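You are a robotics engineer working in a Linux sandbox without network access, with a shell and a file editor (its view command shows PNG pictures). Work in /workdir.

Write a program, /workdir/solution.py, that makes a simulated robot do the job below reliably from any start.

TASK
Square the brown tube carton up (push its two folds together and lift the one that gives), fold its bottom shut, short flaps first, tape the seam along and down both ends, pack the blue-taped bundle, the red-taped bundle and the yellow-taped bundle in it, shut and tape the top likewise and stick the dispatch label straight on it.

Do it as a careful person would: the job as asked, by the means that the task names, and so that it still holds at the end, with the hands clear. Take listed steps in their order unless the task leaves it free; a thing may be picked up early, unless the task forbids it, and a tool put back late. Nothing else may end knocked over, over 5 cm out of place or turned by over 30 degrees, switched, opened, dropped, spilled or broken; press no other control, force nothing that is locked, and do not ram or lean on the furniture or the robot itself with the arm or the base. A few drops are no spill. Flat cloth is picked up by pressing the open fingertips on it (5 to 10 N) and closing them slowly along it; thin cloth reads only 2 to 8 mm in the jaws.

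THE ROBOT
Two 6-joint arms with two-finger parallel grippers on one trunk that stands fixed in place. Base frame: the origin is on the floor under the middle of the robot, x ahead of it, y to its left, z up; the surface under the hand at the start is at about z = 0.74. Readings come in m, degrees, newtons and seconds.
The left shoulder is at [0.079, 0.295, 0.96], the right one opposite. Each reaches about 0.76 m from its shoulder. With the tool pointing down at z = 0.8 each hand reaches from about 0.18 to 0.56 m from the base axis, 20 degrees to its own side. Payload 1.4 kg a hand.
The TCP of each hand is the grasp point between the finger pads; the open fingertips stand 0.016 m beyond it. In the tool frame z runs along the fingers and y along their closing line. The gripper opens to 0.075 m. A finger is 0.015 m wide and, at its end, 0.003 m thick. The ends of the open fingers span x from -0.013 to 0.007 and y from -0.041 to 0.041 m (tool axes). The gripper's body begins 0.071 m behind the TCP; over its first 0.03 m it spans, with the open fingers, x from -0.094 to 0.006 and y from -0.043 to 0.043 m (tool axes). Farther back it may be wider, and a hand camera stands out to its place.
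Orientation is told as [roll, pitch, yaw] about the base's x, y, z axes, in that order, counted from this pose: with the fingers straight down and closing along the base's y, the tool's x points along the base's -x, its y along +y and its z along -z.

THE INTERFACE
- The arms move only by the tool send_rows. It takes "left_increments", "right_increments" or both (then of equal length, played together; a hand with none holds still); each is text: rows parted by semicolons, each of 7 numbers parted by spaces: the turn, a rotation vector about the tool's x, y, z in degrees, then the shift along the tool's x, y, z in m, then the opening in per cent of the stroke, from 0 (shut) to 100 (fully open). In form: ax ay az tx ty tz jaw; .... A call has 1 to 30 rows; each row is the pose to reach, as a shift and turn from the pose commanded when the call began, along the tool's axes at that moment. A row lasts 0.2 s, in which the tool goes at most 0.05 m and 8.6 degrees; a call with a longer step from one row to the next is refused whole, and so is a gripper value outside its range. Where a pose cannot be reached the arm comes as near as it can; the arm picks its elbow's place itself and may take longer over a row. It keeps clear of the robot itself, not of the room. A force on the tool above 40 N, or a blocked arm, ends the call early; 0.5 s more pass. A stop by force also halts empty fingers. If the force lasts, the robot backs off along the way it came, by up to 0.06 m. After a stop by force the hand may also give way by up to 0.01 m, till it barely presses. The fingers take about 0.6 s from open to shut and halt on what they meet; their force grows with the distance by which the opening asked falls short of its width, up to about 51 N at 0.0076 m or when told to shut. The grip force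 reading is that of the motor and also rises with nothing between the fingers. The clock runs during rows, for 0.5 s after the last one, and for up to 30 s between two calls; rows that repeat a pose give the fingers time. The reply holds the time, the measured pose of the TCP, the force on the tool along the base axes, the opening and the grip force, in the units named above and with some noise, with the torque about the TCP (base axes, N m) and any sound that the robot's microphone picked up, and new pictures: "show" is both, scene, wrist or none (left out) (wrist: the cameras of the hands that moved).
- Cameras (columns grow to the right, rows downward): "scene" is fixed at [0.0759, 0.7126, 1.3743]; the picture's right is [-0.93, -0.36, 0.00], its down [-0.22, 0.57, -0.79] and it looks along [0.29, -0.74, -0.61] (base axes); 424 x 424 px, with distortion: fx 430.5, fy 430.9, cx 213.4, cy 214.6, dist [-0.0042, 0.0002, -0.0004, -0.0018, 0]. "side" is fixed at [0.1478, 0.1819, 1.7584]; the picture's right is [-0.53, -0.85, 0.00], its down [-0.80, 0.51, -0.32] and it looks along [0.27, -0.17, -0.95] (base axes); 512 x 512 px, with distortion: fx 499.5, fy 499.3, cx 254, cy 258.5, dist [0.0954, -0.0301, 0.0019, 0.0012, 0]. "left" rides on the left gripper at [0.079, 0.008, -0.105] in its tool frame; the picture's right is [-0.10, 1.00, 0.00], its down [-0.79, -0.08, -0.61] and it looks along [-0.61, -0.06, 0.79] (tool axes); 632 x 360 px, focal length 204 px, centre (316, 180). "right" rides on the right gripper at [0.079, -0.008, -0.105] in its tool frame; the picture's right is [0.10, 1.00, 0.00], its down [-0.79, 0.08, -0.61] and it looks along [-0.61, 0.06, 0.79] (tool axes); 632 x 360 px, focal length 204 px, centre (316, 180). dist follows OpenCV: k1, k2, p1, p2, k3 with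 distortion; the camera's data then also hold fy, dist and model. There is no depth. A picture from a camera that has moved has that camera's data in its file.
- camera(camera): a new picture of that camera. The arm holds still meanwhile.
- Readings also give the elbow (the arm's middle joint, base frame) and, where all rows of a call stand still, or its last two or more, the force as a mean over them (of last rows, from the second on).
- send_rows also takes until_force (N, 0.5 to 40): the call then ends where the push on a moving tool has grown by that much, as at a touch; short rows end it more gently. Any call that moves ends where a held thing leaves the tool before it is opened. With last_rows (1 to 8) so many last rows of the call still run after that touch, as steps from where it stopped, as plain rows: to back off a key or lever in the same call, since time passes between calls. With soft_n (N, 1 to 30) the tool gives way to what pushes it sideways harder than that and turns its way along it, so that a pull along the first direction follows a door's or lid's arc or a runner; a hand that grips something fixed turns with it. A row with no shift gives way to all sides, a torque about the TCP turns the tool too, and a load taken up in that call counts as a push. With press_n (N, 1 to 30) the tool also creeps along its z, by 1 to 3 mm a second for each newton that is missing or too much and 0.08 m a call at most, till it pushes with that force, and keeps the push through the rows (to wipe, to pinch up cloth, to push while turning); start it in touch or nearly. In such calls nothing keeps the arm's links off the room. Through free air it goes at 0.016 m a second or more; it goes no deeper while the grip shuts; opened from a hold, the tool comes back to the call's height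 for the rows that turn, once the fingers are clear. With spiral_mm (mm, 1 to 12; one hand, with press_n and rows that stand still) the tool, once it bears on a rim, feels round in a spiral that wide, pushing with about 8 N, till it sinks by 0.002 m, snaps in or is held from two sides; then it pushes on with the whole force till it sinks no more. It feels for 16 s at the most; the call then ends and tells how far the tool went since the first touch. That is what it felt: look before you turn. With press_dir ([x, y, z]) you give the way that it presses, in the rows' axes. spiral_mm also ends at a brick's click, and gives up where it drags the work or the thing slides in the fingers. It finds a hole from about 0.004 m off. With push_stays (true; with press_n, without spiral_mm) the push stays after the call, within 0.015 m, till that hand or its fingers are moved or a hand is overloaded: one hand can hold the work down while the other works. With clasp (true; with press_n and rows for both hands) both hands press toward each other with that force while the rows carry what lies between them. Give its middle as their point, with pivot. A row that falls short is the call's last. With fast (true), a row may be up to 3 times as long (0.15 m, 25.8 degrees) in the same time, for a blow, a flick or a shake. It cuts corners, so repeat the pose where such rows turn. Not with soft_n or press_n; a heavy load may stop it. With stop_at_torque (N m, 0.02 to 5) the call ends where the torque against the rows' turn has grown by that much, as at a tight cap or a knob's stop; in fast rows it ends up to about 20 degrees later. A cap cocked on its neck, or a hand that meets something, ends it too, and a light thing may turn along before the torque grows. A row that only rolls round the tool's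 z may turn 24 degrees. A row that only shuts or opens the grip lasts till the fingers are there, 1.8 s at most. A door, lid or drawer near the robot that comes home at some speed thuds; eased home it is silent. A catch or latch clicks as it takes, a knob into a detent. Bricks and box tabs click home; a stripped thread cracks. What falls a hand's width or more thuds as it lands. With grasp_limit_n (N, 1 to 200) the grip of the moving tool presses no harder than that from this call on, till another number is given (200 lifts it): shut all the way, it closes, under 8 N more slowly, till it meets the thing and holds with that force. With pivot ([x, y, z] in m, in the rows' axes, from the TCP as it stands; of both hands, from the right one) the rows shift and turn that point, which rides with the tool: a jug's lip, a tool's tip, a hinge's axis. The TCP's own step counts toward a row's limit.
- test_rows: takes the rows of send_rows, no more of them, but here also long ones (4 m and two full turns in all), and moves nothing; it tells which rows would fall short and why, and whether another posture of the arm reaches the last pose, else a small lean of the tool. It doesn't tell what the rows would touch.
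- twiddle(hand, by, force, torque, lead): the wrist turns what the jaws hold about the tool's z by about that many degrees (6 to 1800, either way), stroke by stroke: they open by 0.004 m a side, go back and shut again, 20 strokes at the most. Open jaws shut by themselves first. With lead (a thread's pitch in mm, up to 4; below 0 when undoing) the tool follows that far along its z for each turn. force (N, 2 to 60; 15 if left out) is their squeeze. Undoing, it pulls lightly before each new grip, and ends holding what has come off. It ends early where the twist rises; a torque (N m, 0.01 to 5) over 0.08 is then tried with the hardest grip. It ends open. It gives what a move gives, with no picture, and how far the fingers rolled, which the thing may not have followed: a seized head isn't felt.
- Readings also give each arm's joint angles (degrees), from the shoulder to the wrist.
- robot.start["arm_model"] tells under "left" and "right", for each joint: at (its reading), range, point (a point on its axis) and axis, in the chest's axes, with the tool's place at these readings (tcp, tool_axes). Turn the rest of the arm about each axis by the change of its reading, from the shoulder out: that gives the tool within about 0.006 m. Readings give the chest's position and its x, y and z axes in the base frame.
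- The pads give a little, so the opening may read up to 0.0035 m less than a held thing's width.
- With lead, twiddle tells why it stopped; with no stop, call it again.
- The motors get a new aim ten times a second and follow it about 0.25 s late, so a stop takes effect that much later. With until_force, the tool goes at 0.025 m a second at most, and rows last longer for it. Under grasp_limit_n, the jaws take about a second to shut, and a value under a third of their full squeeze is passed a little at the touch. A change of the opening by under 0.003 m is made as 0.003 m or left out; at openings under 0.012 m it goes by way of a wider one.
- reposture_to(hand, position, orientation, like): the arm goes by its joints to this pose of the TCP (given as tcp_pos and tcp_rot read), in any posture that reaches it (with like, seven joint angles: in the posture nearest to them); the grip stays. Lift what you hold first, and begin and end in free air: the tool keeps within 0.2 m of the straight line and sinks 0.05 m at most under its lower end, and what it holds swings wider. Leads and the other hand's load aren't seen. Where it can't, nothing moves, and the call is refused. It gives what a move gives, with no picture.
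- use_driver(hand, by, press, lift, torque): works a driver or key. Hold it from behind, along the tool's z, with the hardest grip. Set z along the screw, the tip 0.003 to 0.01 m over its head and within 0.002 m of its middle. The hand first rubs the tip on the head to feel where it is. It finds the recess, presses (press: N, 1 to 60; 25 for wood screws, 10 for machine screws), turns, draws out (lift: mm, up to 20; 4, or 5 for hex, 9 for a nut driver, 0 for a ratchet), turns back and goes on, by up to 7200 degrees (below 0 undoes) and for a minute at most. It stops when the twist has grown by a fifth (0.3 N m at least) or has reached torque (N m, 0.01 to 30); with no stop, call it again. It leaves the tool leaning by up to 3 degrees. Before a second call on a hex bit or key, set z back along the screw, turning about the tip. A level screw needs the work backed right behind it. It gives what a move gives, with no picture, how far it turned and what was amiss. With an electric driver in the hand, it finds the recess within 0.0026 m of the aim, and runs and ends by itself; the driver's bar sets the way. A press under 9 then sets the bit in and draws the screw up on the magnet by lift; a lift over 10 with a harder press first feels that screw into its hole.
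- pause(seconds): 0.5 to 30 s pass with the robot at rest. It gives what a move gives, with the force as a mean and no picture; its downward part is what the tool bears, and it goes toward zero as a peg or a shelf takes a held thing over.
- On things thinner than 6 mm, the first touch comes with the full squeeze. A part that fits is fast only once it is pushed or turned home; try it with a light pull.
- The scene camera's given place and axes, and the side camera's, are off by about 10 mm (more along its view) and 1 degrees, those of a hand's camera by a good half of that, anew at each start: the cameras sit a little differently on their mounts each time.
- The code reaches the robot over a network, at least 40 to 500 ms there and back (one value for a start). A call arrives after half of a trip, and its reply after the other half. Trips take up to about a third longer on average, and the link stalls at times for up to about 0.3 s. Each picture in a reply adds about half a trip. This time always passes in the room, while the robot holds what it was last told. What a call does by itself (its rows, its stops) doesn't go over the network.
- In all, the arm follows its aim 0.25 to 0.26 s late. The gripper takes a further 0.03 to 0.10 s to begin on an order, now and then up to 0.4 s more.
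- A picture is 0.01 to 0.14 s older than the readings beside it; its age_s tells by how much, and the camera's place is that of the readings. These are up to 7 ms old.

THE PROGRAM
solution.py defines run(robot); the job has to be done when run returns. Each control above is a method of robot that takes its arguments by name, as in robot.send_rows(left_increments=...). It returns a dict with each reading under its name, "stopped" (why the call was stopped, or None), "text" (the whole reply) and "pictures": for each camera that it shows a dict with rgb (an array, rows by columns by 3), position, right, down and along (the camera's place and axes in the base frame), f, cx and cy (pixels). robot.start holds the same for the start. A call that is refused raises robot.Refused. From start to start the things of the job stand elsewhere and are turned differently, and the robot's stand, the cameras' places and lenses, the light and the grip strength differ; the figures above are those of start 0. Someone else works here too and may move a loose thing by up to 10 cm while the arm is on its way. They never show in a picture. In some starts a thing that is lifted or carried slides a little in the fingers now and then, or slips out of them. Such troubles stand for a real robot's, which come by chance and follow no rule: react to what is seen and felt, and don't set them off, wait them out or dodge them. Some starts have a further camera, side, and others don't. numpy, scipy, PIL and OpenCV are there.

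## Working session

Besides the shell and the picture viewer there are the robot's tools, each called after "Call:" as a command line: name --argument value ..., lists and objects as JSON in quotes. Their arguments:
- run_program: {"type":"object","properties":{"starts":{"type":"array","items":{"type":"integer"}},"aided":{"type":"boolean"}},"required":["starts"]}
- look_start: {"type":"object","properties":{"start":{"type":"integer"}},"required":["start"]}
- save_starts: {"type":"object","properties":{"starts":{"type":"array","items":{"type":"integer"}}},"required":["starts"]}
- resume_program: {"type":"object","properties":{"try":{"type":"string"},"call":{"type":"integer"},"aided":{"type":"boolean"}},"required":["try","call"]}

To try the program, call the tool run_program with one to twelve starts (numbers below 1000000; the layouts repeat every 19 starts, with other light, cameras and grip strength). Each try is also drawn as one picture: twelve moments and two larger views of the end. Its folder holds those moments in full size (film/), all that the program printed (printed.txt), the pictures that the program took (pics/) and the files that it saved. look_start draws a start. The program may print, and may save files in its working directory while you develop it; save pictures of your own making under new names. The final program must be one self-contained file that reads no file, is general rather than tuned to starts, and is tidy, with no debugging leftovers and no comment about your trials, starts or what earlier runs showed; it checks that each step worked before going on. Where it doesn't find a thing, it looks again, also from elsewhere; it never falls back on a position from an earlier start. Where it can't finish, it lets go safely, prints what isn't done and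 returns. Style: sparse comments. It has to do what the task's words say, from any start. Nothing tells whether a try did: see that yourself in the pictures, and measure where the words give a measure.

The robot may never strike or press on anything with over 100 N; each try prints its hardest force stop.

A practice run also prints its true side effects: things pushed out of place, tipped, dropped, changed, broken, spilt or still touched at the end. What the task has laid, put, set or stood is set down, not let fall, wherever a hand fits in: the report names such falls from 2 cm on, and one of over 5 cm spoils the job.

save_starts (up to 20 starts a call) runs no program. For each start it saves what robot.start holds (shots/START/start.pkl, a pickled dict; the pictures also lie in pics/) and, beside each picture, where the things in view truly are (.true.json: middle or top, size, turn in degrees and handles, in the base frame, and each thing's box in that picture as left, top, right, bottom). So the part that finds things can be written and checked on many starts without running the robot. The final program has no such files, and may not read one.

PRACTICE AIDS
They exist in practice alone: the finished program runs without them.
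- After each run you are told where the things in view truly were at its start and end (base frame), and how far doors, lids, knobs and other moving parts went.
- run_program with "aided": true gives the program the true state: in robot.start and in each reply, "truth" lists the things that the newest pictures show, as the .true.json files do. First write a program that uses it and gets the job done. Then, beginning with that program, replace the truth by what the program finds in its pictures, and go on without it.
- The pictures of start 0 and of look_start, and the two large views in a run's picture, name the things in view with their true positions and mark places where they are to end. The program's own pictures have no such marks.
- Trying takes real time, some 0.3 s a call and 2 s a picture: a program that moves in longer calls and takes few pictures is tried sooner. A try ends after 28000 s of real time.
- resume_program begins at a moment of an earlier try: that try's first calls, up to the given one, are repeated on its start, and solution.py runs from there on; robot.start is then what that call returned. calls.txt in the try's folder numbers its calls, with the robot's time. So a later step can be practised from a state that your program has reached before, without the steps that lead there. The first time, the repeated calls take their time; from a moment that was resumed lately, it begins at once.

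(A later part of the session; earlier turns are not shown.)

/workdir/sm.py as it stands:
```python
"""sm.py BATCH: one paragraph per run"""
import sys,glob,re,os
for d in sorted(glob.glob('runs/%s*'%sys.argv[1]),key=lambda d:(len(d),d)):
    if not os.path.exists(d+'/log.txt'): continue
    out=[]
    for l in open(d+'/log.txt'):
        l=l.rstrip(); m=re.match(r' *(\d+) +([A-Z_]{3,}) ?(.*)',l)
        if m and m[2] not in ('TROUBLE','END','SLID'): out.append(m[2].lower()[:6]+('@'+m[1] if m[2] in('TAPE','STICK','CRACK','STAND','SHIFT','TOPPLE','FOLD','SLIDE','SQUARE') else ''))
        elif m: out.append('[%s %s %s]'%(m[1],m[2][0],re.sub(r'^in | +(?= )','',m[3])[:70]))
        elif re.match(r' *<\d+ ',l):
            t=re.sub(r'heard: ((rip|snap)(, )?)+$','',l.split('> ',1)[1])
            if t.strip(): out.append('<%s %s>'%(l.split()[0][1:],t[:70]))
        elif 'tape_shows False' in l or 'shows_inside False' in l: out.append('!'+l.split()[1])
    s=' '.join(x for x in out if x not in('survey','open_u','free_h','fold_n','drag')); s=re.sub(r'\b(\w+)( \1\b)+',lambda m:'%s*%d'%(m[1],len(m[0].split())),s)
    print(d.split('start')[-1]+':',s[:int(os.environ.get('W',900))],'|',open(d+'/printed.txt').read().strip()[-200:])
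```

```bash
cd /workdir && ls runs | tail -15 && python3 sm.py 136 | cut -c1-220 | head -120
```

```text
135_start31
135_start33
135_start34
136_start21
136_start22
136_start23
136_start24
136_start26
136_start27
136_start28
136_start29
136_start30
136_start32
136_start33
136_start34
21: park*3 slide@105 crack@121 square@151 stand@170 spread crease [205 T crease: the carton is not where it was] <214 stopped in row 14 (left hand): the held thing left the tool; the comma> [214 T move: a move was cut sh
22: park*3 slide@84 slide@99 crack@112 square@137 stand@157 [165 T stand: the flap is not in the fingers] stand@180 crease <202 the left wrist leant on something, up to 5 N> <203 the left wrist leant on something, up to 
23: park*3 slide@104 crack@119 square@143 stand@162 crease*2 [196 T crease: a short flap has caught on a long one] spread*2 crease trap roll_i haul flatte tape@315 turn_g lay_ta topple@410 stand@432 put_in*3 spread creas
24: park*3 slide@103 crack@118 square@141 stand@160 crease*2 trap roll_i haul flatte tape@266 turn_g lay_ta [362 T lay_tape: the tape does not run along the seam and down both ends] tape@371 lay_ta topple@445 stand@461 p
26: park*3 slide@101 | 
27: park*3 slide@103 slide@118 crack@131 square@157 stand@176 crease*2 trap roll_i haul [255 T haul: the carton is not where it was] haul*2 flatte tape@316 turn_g lay_ta slide@412 topple@426 stand@442 put_in*3 crease [53
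28: park*3 slide@101 crack@117 square@143 stand@162 crease*2 trap roll_i haul flatte tape@268 lay_ta | 
29: park*3 slide@102 slide@118 crack@131 square@155 stand@174 crease*2 trap roll_i haul flatte tape@286 turn_g lay_ta slide@382 slide@396 topple@409 stand@425 put_in <460 the left forearm leant on something, up to 4 N> p
30:  | 
32: park*3 slide@101 crack@117 square@142 stand@161 crease*2 trap roll_i haul flatte tape@267 lay_ta slide@346 topple@360 stand@376 put_in*3 crease*2 trap roll_i haul flatte tape@556 lay_ta stick@636 take_l lay_la wipe f
33: park*3 slide@102 crack@117 square@142 <154 stopped in row 22 (right hand): the held thing left the tool; the comm> [154 T move: a move was cut short (stopped in row 22 (right hand): the he] slide@167 crack@181 <202 s
34: park*3 slide@103 crack@118 square@143 <154 stopped in row 4 (right hand): the held thing left the tool; the comma> [154 T move: a move was cut short (stopped in row 4 (right hand): the hel] crack@166 square@189 stand
```

```bash
cd /workdir && wc -l src/*.py && cat dev/runner.py && cat go.py && cat sm.py && cat rg
```

```text
   197 src/10_geometry.py
   177 src/20_arm.py
   192 src/30_motion.py
   226 src/40_sight.py
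   138 src/50_things.py
   232 src/60_looking.py
   323 src/65_planning.py
   273 src/70_opening.py
   440 src/80_closing.py
   245 src/90_packing.py
    16 src/95_run.py
  2459 total
import traceback, os, re
def sp(P): return "(%.3f %.3f %.1f)" % (*P.p[:2], P.yaw)
def sc(c): return "%s%s c%.0f f%s" % (type(c).__name__[0], sp(c.at), c.corner, np.round(c.flaps).astype(int))
def tru(name):
    t = TRUTH.get(name); return "" if not t else "true(%.3f %.3f %.3f %.1f)" % (*t["centre"], t["yaw"])
BEFORE = {}
def changes():
    out = []
    for n, t in sorted(TRUTH.items()):
        if "now" in t and "back wall" not in n and "right wall" not in n: k, v = "".join(w[0] for w in n.split()[3:5]), np.array([t["now"]]); lim = 1.5
        elif "yaw" in t and "inside" not in n and "leaflet" not in n: k, v = n.split()[-1][:3] if "bundle" not in n else n[0], np.array([*np.multiply(t["centre"], 1000), 2 * t["yaw"]]); lim = 2
        else: continue
        if k not in BEFORE or np.abs(BEFORE[k] - v).max() > lim:
            BEFORE[k] = v; out.append(k + ("%.0f" % v[0] if len(v) == 1 else "(%.0f %.0f %.0f %.0f)" % (*v[:3], v[3] / 2)))
    return " ".join(out)
def overlay(name, views, shapes):
    ims = []
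    for v in views:
        im = np.uint8(np.clip(v.rgb[..., ::-1], 0, 255)).copy()
        for col, sol in shapes:
            s = outline(v, sol)
            if len(s):
                for p in v.project(between(np.vstack(sol), s)): cv2.circle(im, tuple(np.round(p).astype(int)), 1, (0, 255, 0), -1)
        ims.append(cv2.resize(im, None, fx=360 / im.shape[0], fy=360 / im.shape[0]))
    cv2.imwrite(name + ".jpg", np.hstack(ims))
def instrument(job, robot):
    cls = type(job); last = {}
    def wrap_(name, before=None, after=None):
        f = getattr(cls, name)
        def g(self, *a, **k):
            if before: before(name, a, k)
            t = time.process_time()
            try: r = f(self, *a, **k)
            except Trouble as e:
                if not getattr(e, "seen", 0): log("%4d  TROUBLE in %s: %s" % (robot.n, name, str(e)[:60])); e.seen = 1
                raise
            if after: after(name, a, r, time.process_time() - t)
            return r
        setattr(cls, name, g)
    def checkpoint(name, a, k):
        log("%4d %s %s  t=%.0f" % (robot.n, name.upper(), " ".join(sp(x) if isinstance(x, Pose) else getattr(x, "name", str(x)[:20]) for x in a), robot.t))
        save("ck_%d.pkl" % robot.n, state_of(job))
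    def shot(name, a, r, t): last.setdefault("v", []).extend(r)
    def fresh(name, a, k): last["v"] = []
    def fitted(name, a, r, t): last["fit"] = r; last.setdefault("shares", []).append(float(round(r.share, 2)))
    def seen(name, a, r, t):
        log("%4d   %s %s %s share %s n %d %s" % (robot.n, name, r, sc(job.carton), last.pop("shares")[-8:], last["fit"].matched, tru("brown tube carton")))
        overlay("o_%04d" % robot.n, last["v"][-4:], job.carton.shapes()); save("v_%d.pkl" % robot.n, plain(last["v"]))
    def checked(name, a, r, t):
        n = {"label": "dispatch label", "tape gun": "blue tape gun"}.get(a[0].name, a[0].name.replace(" ", "-taped "))
        log("%4d   %s %s %s %s %s" % (robot.n, name, a[0].name, r, sp(job.at[a[0].name]), tru(n)))
        overlay("o_%04d" % robot.n, last["v"][-4:], a[0].shapes(job.at[a[0].name]))
    def gripped(name, a, r, t):
        th = a[0]; at = job.tool(th.hand) @ job.grips[th.name].inv(); n = {"tape gun": "blue tape gun"}.get(th.name, th.name.replace(" ", "-taped "))
        log("%4d   grip %s %s share %.2f n %d est %s %s tilt %s" % (robot.n, th.name, np.round(r.values * (1000, 1000, 1000, 1, 1, 1), 1), r.share, r.matched, np.round(at @ vec(0, 0, 0.029 if th is GUN else 0.0175), 3), tru(n), TRUTH.get(n, {}).get("tilt")))
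        overlay("o_%04d" % robot.n, last["v"][-4:], th.shapes(at))
    def result(name, a, r, t): log("%4d   %s %s" % (robot.n, name, sp(r) if isinstance(r, Pose) else (np.round(r.values, 3), round(r.share, 2)) if hasattr(r, "values") else r), tru("dispatch label") if "label" in name else "")
    adjust_ = adjust
    def adjusted(*a, **k): r = adjust_(*a, **k); last["fits"] = last.get("fits", [])[-4:] + [r]; return r
    globals()["adjust"] = adjusted; check_grip = cls.check_grip
    def regripped(self, th, *h):
        try: return check_grip(self, th, *h)
        except Trouble:
            log("%4d   fits %s" % (robot.n, [(np.round(r.values * (1000, 1000, 1000, 1, 1, 1))[::2].tolist(), round(float(r.share), 2), int(r.matched)) for r in last["fits"] if len(r.values) == 6])); save("v_%d.pkl" % robot.n, plain(last["v"])); save("ck_%d.pkl" % robot.n, state_of(job)); raise
    cls.check_grip = regripped
    wrap_("check_grip", fresh, gripped)
    for name in ("taped", "sight_gun", "shows_inside", "label_shows", "label_in_hand"): wrap_(name, None, result)
    def planned(name, a, r, t): log("%4d   plan %s %.0f [%s] %.1fs" % (robot.n, a[0].__name__, r.ease, " ".join("%s=%.3g" % kv for kv in vars(r.c).items() if kv[0] != "ease"), t))
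    def spotted(name, a, r, t): log("%4d   spot %s %.0f %.1fs" % (robot.n, sp(r[0]), r[1], t))
    send = cls.send
    def told(self, rows, again=True, **o):
        count = len(next(iter(rows.values()))); step = (CHUNK if last.get("drawing") or not TAPE_ONLY else 0) or count
        for i in range(0, count, step):
            try: send(self, {h: r[i:i + step] for h, r in rows.items()}, again, **o, **(dict(show=SHOW) if CHUNK and SHOW and not last.get("going") else {}))
            finally:
                for th in (GUN, *BUNDLES):
                    t = TRUTH.get({"tape gun": "blue tape gun"}.get(th.name, th.name.replace(" ", "-taped ")))
                    if th.name not in self.grips or not t or t["n"] != robot.n: last.pop(th.name, 0) if th.name not in self.grips else 0; continue
                    p = 1000 * (self.tool(th.hand).inv() @ np.array(t["centre"])); w = 1000 * self.width(th.hand)
                    p0, w0 = last.setdefault(th.name, (p, w))
                    if 1.5 < abs(w - w0) < 6 or w < 10: log("%4d   SLID %s %s w%.1f -> %s w%.1f" % (robot.n, th.name, p0.round(), w0, p.round(), w)); last[th.name] = (p, w)
                if VERBOSE and last.get("drawing") and GUN.name in self.grips:
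                    g, b = TRUTH["blue tape gun"], dict(TRUTH["brown tube carton"]); b["top"] = min([b["centre"] + rz(b["yaw"]) @ (0, s, 0) for s in (0.0818, -0.0818)], key=lambda p: norm(p - self.carton.at.p)); est = self.tool("right") @ self.grips[GUN.name].inv()
                    n = est.R[:, 2]; v = np.subtract(g["centre"], g["handles"][0]); v = unit(v - n * (v @ n)); R = np.column_stack([v, np.cross(n, v), n]) @ rz(-10.38)
                    F = spot(*b["top"][:2], self.carton.at.yaw + wrap(b["yaw"] - self.carton.at.yaw, 180), self.carton.frame.p[2]); G = F.inv() @ Pose(g["centre"], R); E = self.carton.frame.inv() @ est
                    hh = lambda G: np.degrees(np.arctan2(-G.R[2, 0], -G.R[0, 0]))
                    log("%4d     true %s h%.0f n%s | est %s h%.0f | f%s" % (robot.n, np.round(1000 * (G @ ROLLER)).astype(int), hh(G), np.round(np.degrees(G.R[::2, 2])).astype(int), np.round(1000 * (E @ NOSE)).astype(int), hh(E),
                        np.round(F.R.T @ self.felt("right", self.grips[GUN.name].inv() @ NOSE), 1)), re.sub(r"gun\(.*?\)", "", changes()))
                elif VERBOSE and not last.get("going"):
                    log("%4d     " % robot.n + " ".join("%s%s f%s r%.0f w%.1f" % (h[0].upper(), "[%.0f %.0f %.1f]" % tuple(1000 * (self.tool(h) @ TIP)), np.round(self.felt(h), 1), norm(self.reply[h + "_force"]), 1000 * self.width(h)) for h in rows),
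                        changes())
    cls.send = told; go = cls.go
    def going(self, *a, **k):
        last["going"] = 1
        try: go(self, *a, **k)
        finally: last["going"] = 0
    cls.go = going
    draw = cls.draw
    def drawing(self, *a, **k):
        last["drawing"] = 1
        try: return draw(self, *a, **k)
        finally: last["drawing"] = 0
    cls.draw = drawing
    for name in CHECKPOINTS:
        if hasattr(cls, name): wrap_(name, checkpoint)
    def surveyed(name, a, r, t): log("  ".join("%s %s" % (n, sp(p)) for n, p in job.at.items()))
    def keep(name, a, r, t): save("v_survey.pkl", plain(a[0]))
    def spied(name, a, r, t): save("v_survey.pkl", plain(a[1])) if "footing" not in vars(job) and a[0] is LEAFLET or a[0].name not in job.at and r is None else 0
    wrap_("survey", None, surveyed); wrap_("map_table", None, keep); wrap_("spy", None, spied); wrap_("shoot", None, shot); wrap_("fit", None, fitted); wrap_("inspect", fresh, seen); wrap_("locate", fresh, seen)
    wrap_("check", fresh, checked); wrap_("best", None, planned); wrap_("best_spot", None, spotted); wrap_("go"); wrap_("stand_by"); wrap_("move")
TAPE_ONLY = 1
CHECKPOINTS = "lay_tape survey park open_up slide crack square stand crease trap roll_in haul flatten spread turn_gun tape shift topple put_in stick take_label lay_label wipe free_hands drag finish".split()
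def run(robot):
    _, STAGES, FIRST, STATE = min(CASES, key=lambda c: abs(c[0] - robot.start['time_s']))
    robot = Spy(robot, FIRST); job = JOB(robot)
    if STATE: job.__dict__.update(unpack(pickle.loads(zlib.decompress(base64.b64decode(STATE)))))
    instrument(job, robot); t = time.process_time()
    try:
        for stage in STAGES:
            log("%4d == %s" % (robot.n, stage)); save("ck_%d.pkl" % robot.n, state_of(job)); exec(stage if "(" in stage else "job.%s()" % stage)
    except Trouble as e: print("TROUBLE", stage, e)
    except Exception: print(traceback.format_exc()[-900:])
    log("%4d END t=%.0f cpu=%.0f MB=%.0f" % (robot.n, robot.t, time.process_time() - t, __import__("resource").getrusage(0).ru_maxrss / 1e3)); save("ck_%d.pkl" % robot.n, state_of(job)); save("truth.pkl", TRUTH)
"""go.py 'stage;stage' [TRY CALL] ['stage;stage' TRY CALL ...]: builds a dev solution.py"""
import os,sys,glob,base64,zlib,re,py_compile
ALL='survey;clear_table;square_up;stand_up;close;turn_over;job.stand_up(job.packing);pack;close;stick;finish'
def stages(s):
    s=s.replace('ALL',ALL)
    for k in range(12,0,-1): s=s.replace('FROM%d'%k,';'.join(ALL.split(';')[k:]))
    return s.split(';')
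src=''.join(open(f).read() for f in sorted(glob.glob('src/*.py'))); job=re.findall(r'^class (\w+)',src,re.M)[-1]
a=sys.argv[1:]; cases=[]
if len(a)==1: cases=[(0.0,stages(a[0]),0,'')]
for s,run,call in zip(a[::3],a[1::3],a[2::3]):
    t=[float(l.split()[1]) for l in open('runs/%s/calls.txt'%run) if l.split()[0]==call][0]
    cases.append((t,stages(s),int(call),base64.b64encode(zlib.compress(open(glob.glob('runs/%s/**/ck_%s.pkl'%(run,call),recursive=True)[0],'rb').read())).decode()))
open('solution.py','w').write(src+open('dev/dev.py').read()+open('dev/runner.py').read()+(open(os.environ['EXP']).read() if 'EXP' in os.environ else '')+'VERBOSE=%s\nCHUNK=%s\nSHOW=%r\n'%(os.environ.get('V',1),os.environ.get('CHUNK',0),os.environ.get('SHOW',''))+'JOB=%s\nCASES=%r\n'%(job,cases))
py_compile.compile('solution.py',doraise=True)
"""sm.py BATCH: one paragraph per run"""
import sys,glob,re,os
for d in sorted(glob.glob('runs/%s*'%sys.argv[1]),key=lambda d:(len(d),d)):
    if not os.path.exists(d+'/log.txt'): continue
    out=[]
    for l in open(d+'/log.txt'):
        l=l.rstrip(); m=re.match(r' *(\d+) +([A-Z_]{3,}) ?(.*)',l)
        if m and m[2] not in ('TROUBLE','END','SLID'): out.append(m[2].lower()[:6]+('@'+m[1] if m[2] in('TAPE','STICK','CRACK','STAND','SHIFT','TOPPLE','FOLD','SLIDE','SQUARE') else ''))
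        elif m: out.append('[%s %s %s]'%(m[1],m[2][0],re.sub(r'^in | +(?= )','',m[3])[:70]))
        elif re.match(r' *<\d+ ',l):
            t=re.sub(r'heard: ((rip|snap)(, )?)+$','',l.split('> ',1)[1])
            if t.strip(): out.append('<%s %s>'%(l.split()[0][1:],t[:70]))
        elif 'tape_shows False' in l or 'shows_inside False' in l: out.append('!'+l.split()[1])
    s=' '.join(x for x in out if x not in('survey','open_u','free_h','fold_n','drag')); s=re.sub(r'\b(\w+)( \1\b)+',lambda m:'%s*%d'%(m[1],len(m[0].split())),s)
    print(d.split('start')[-1]+':',s[:int(os.environ.get('W',900))],'|',open(d+'/printed.txt').read().strip()[-200:])
#!/bin/bash
# rg RUN FROM TO [width] : the log between two calls
awk -v a=$2 -v b=$3 '{n=$1; sub(/^</,"",n); n+=0; if(n>=a&&n<=b) print}' runs/$1/log.txt | sed 's/; the commanded pose is now the measured one//; s/send_rows> //; s/  */ /g; s/\[ /[/g; s/ \]/]/g' | grep -v "${5:-^NOTHING}" | cut -c1-${4:-150}
```

```bash
cd /workdir && W=2500 python3 sm.py 136 | grep -v '^2[68]\|^30' | cut -c150-2600; grep -h END runs/136*/log.txt; ls runs/136_start30 runs/136_start26 | head -40; cat runs/136_start30/printed.txt | tail -3; free -m
```

```text
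the held thing left the tool; the comma> [214 T move: a move was cut short (stopped in row 14 (left hand): the hel] [226 T locate: the carton cannot be made out] [247 T locate: the carton cannot be made out] [268 T locate: the carton cannot be made out] [288 T locate: the carton cannot be made out] [308 T locate: the carton cannot be made out] [329 T locate: the carton cannot be made out] [349 T locate: the carton cannot be made out] [349 E t=1064 cpu=288 MB=387] | TROUBLE close the carton cannot be made out
on something, up to 5 N> <203 the left wrist leant on something, up to 7 N> crease trap roll_i haul flatte tape@286 turn_g lay_ta slide@392 topple@406 stand@422 [431 T stand: the flap is not in the fingers] stand@440 put_in*3 crease [532 T crease: a short flap has caught on a long one] spread*2 crease [577 T crease: the carton is not where it was] <580 heard: thud, thud, thud> <581 heard: thud> [599 T locate: the carton cannot be made out] [619 T locate: the carton cannot be made out] [639 T locate: the carton cannot be made out] [659 T locate: the carton cannot be made out] [679 T locate: the carton cannot be made out] [699 T locate: the carton cannot be made out] [699 E t=1284 cpu=369 MB=550] | TROUBLE close the carton cannot be made out
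latte tape@315 turn_g lay_ta topple@410 stand@432 put_in*3 spread crease*2 trap roll_i haul flatte tape@636 lay_ta stick@715 slide@715 take_l*111 [2186 T stick: the steps lead nowhere] [2186 E t=4016 cpu=306 MB=526] | TROUBLE stick the steps lead nowhere
ong the seam and down both ends] tape@371 lay_ta topple@445 stand@461 put_in [494 T check_grip: the blue bundle has slid in the fingers] put_in <530 the left forearm leant on something, up to 4 N> <531 the left forearm leant on something, up to 5 N> put_in*2 crease*2 trap roll_i haul flatte tape@680 lay_ta <708 stopped in row 2 (left hand): the arm was blocked (hand on something o> [708 T move: a move was cut short (stopped in row 2 (left hand): the arm] <732 left hand out of reach, approached as far as the arm can: row 1 (row 1> [732 T move: a move was cut short (out of reach)] <733 REFUSED it found no way there; nothing moved> <734 left hand out of reach, approached as far as the arm can: row 1 (row 1> [734 T move: a move was cut short (out of reach)] <735 REFUSED it found no way there; nothing moved> haul tape@779 lay_ta stick@857 take_l lay_la wipe finish turn_g [922 E t=2219 cpu=180 MB=528] | 
pe@316 turn_g lay_ta slide@412 topple@426 stand@442 put_in*3 crease [533 T crease: a short flap has caught on a long one] spread*2 crease <581 the left wrist leant on something, up to 13 N | stopped in row 21 (lef> [581 T move: a move was cut short (stopped in row 21 (left hand): the arm] crease*2 haul trap roll_i haul flatte [701 T flatten: the carton is not where it was] <716 stopped in row 15 (left hand): the held thing left the tool; the comma> [716 T move: a move was cut short (stopped in row 15 (left hand): the hel] haul trap [764 T trap: the flap is not in the fingers] [785 T locate: the carton cannot be made out] [805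 T locate: the carton cannot be made out] [825 T locate: the carton cannot be made out] [845 T locate: the carton cannot be made out] [845 E t=1954 cpu=342 MB=532] | TROUBLE close the carton cannot be made out
stand@425 put_in <460 the left forearm leant on something, up to 4 N> put_in*2 crease*2 trap roll_i haul flatte <603 right hand out of reach, approached as far as the arm can: row 20 (row> [603 T move: a move was cut short (out of reach)] tape@613 lay_ta [695 T lay_tape: the tape does not run along the seam and down both ends] tape@704 lay_ta stick@779 slide@779 take_l lay_la wipe finish turn_g [856 E t=1838 cpu=194 MB=556] | 
 trap roll_i haul flatte tape@556 lay_ta stick@636 take_l lay_la wipe finish [682 E t=1457 cpu=150 MB=558] | 
ort (stopped in row 22 (right hand): the he] slide@167 crack@181 <202 stopped in row 8 (right hand): the held thing left the tool; the comma> [202 T move: a move was cut short (stopped in row 8 (right hand): the hel] slide@211 slide@225 crack@238 <259 stopped in row 1 (right hand): the held thing left the tool; the comma> [259 T move: a move was cut short (stopped in row 1 (right hand): the hel] slide@273 crack@287 square@311 stand@330 crease <351 the left wrist leant on something, up to 7 N> <352 the left wrist leant on something, up to 4 N> spread crease trap roll_i haul flatte tape@461 turn_g lay_ta <533 right hand out of reach, approached as far as the arm can: row 4 (row > [533 T move: a move was cut short (out of reach)] <537 right hand out of reach, approached as far as the arm can: row 3 (row > [537 T move: a move was cut short (out of reach)] slide@563 topple@577 stand@599 put_in*3 spread*2 [704 T spread: the flap is not in the fingers] crease*2 trap roll_i haul flatte tape@817 lay_ta stick@896 take_l*2 lay_la wipe finish turn_g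 [968 E t=2022 cpu=229 MB=529] | 
ort (stopped in row 4 (right hand): the hel] crack@166 square@189 stand@208 crease <229 the left wrist leant on something, up to 12 N> <230 the left wrist leant on something, up to 4 N> crease trap roll_i haul flatte tape@324 turn_g lay_ta [419 T lay_tape: the tape does not run along the seam and down both ends] tape@428 lay_ta topple@503 stand@519 put_in*3 crease*2 trap roll_i haul flatte tape@705 lay_ta [784 T lay_tape: the tape does not run along the seam and down both ends] tape@793 lay_ta stick@868 take_l lay_la wipe finish turn_g [932 E t=2095 cpu=179 MB=511] | 
 349 END t=1064 cpu=288 MB=387
 699 END t=1284 cpu=369 MB=550
2186 END t=4016 cpu=306 MB=526
 922 END t=2219 cpu=180 MB=528
 845 END t=1954 cpu=342 MB=532
 856 END t=1838 cpu=194 MB=556
 682 END t=1457 cpu=150 MB=558
 968 END t=2022 cpu=229 MB=529
 932 END t=2095 cpu=179 MB=511
runs/136_start26:
calls.txt
ck_0.pkl
ck_101.pkl
ck_48.pkl
ck_67.pkl
ck_84.pkl
film
film.png
log.txt
o_0054.jpg
o_0059.jpg
o_0067.jpg
o_0071.jpg
o_0076.jpg
o_0084.jpg
o_0088.jpg
o_0093.jpg
o_0101.jpg
pics
printed.txt
solution.py
v_survey.pkl

runs/136_start30:
calls.txt
ck_0.pkl
film
film.png
log.txt
pics
printed.txt
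solution.py
v_survey.pkl
               total        used        free      shared  buff/cache   available
Mem:            3984         390        2835          13        1016        3594
Swap:              0           0           0
```

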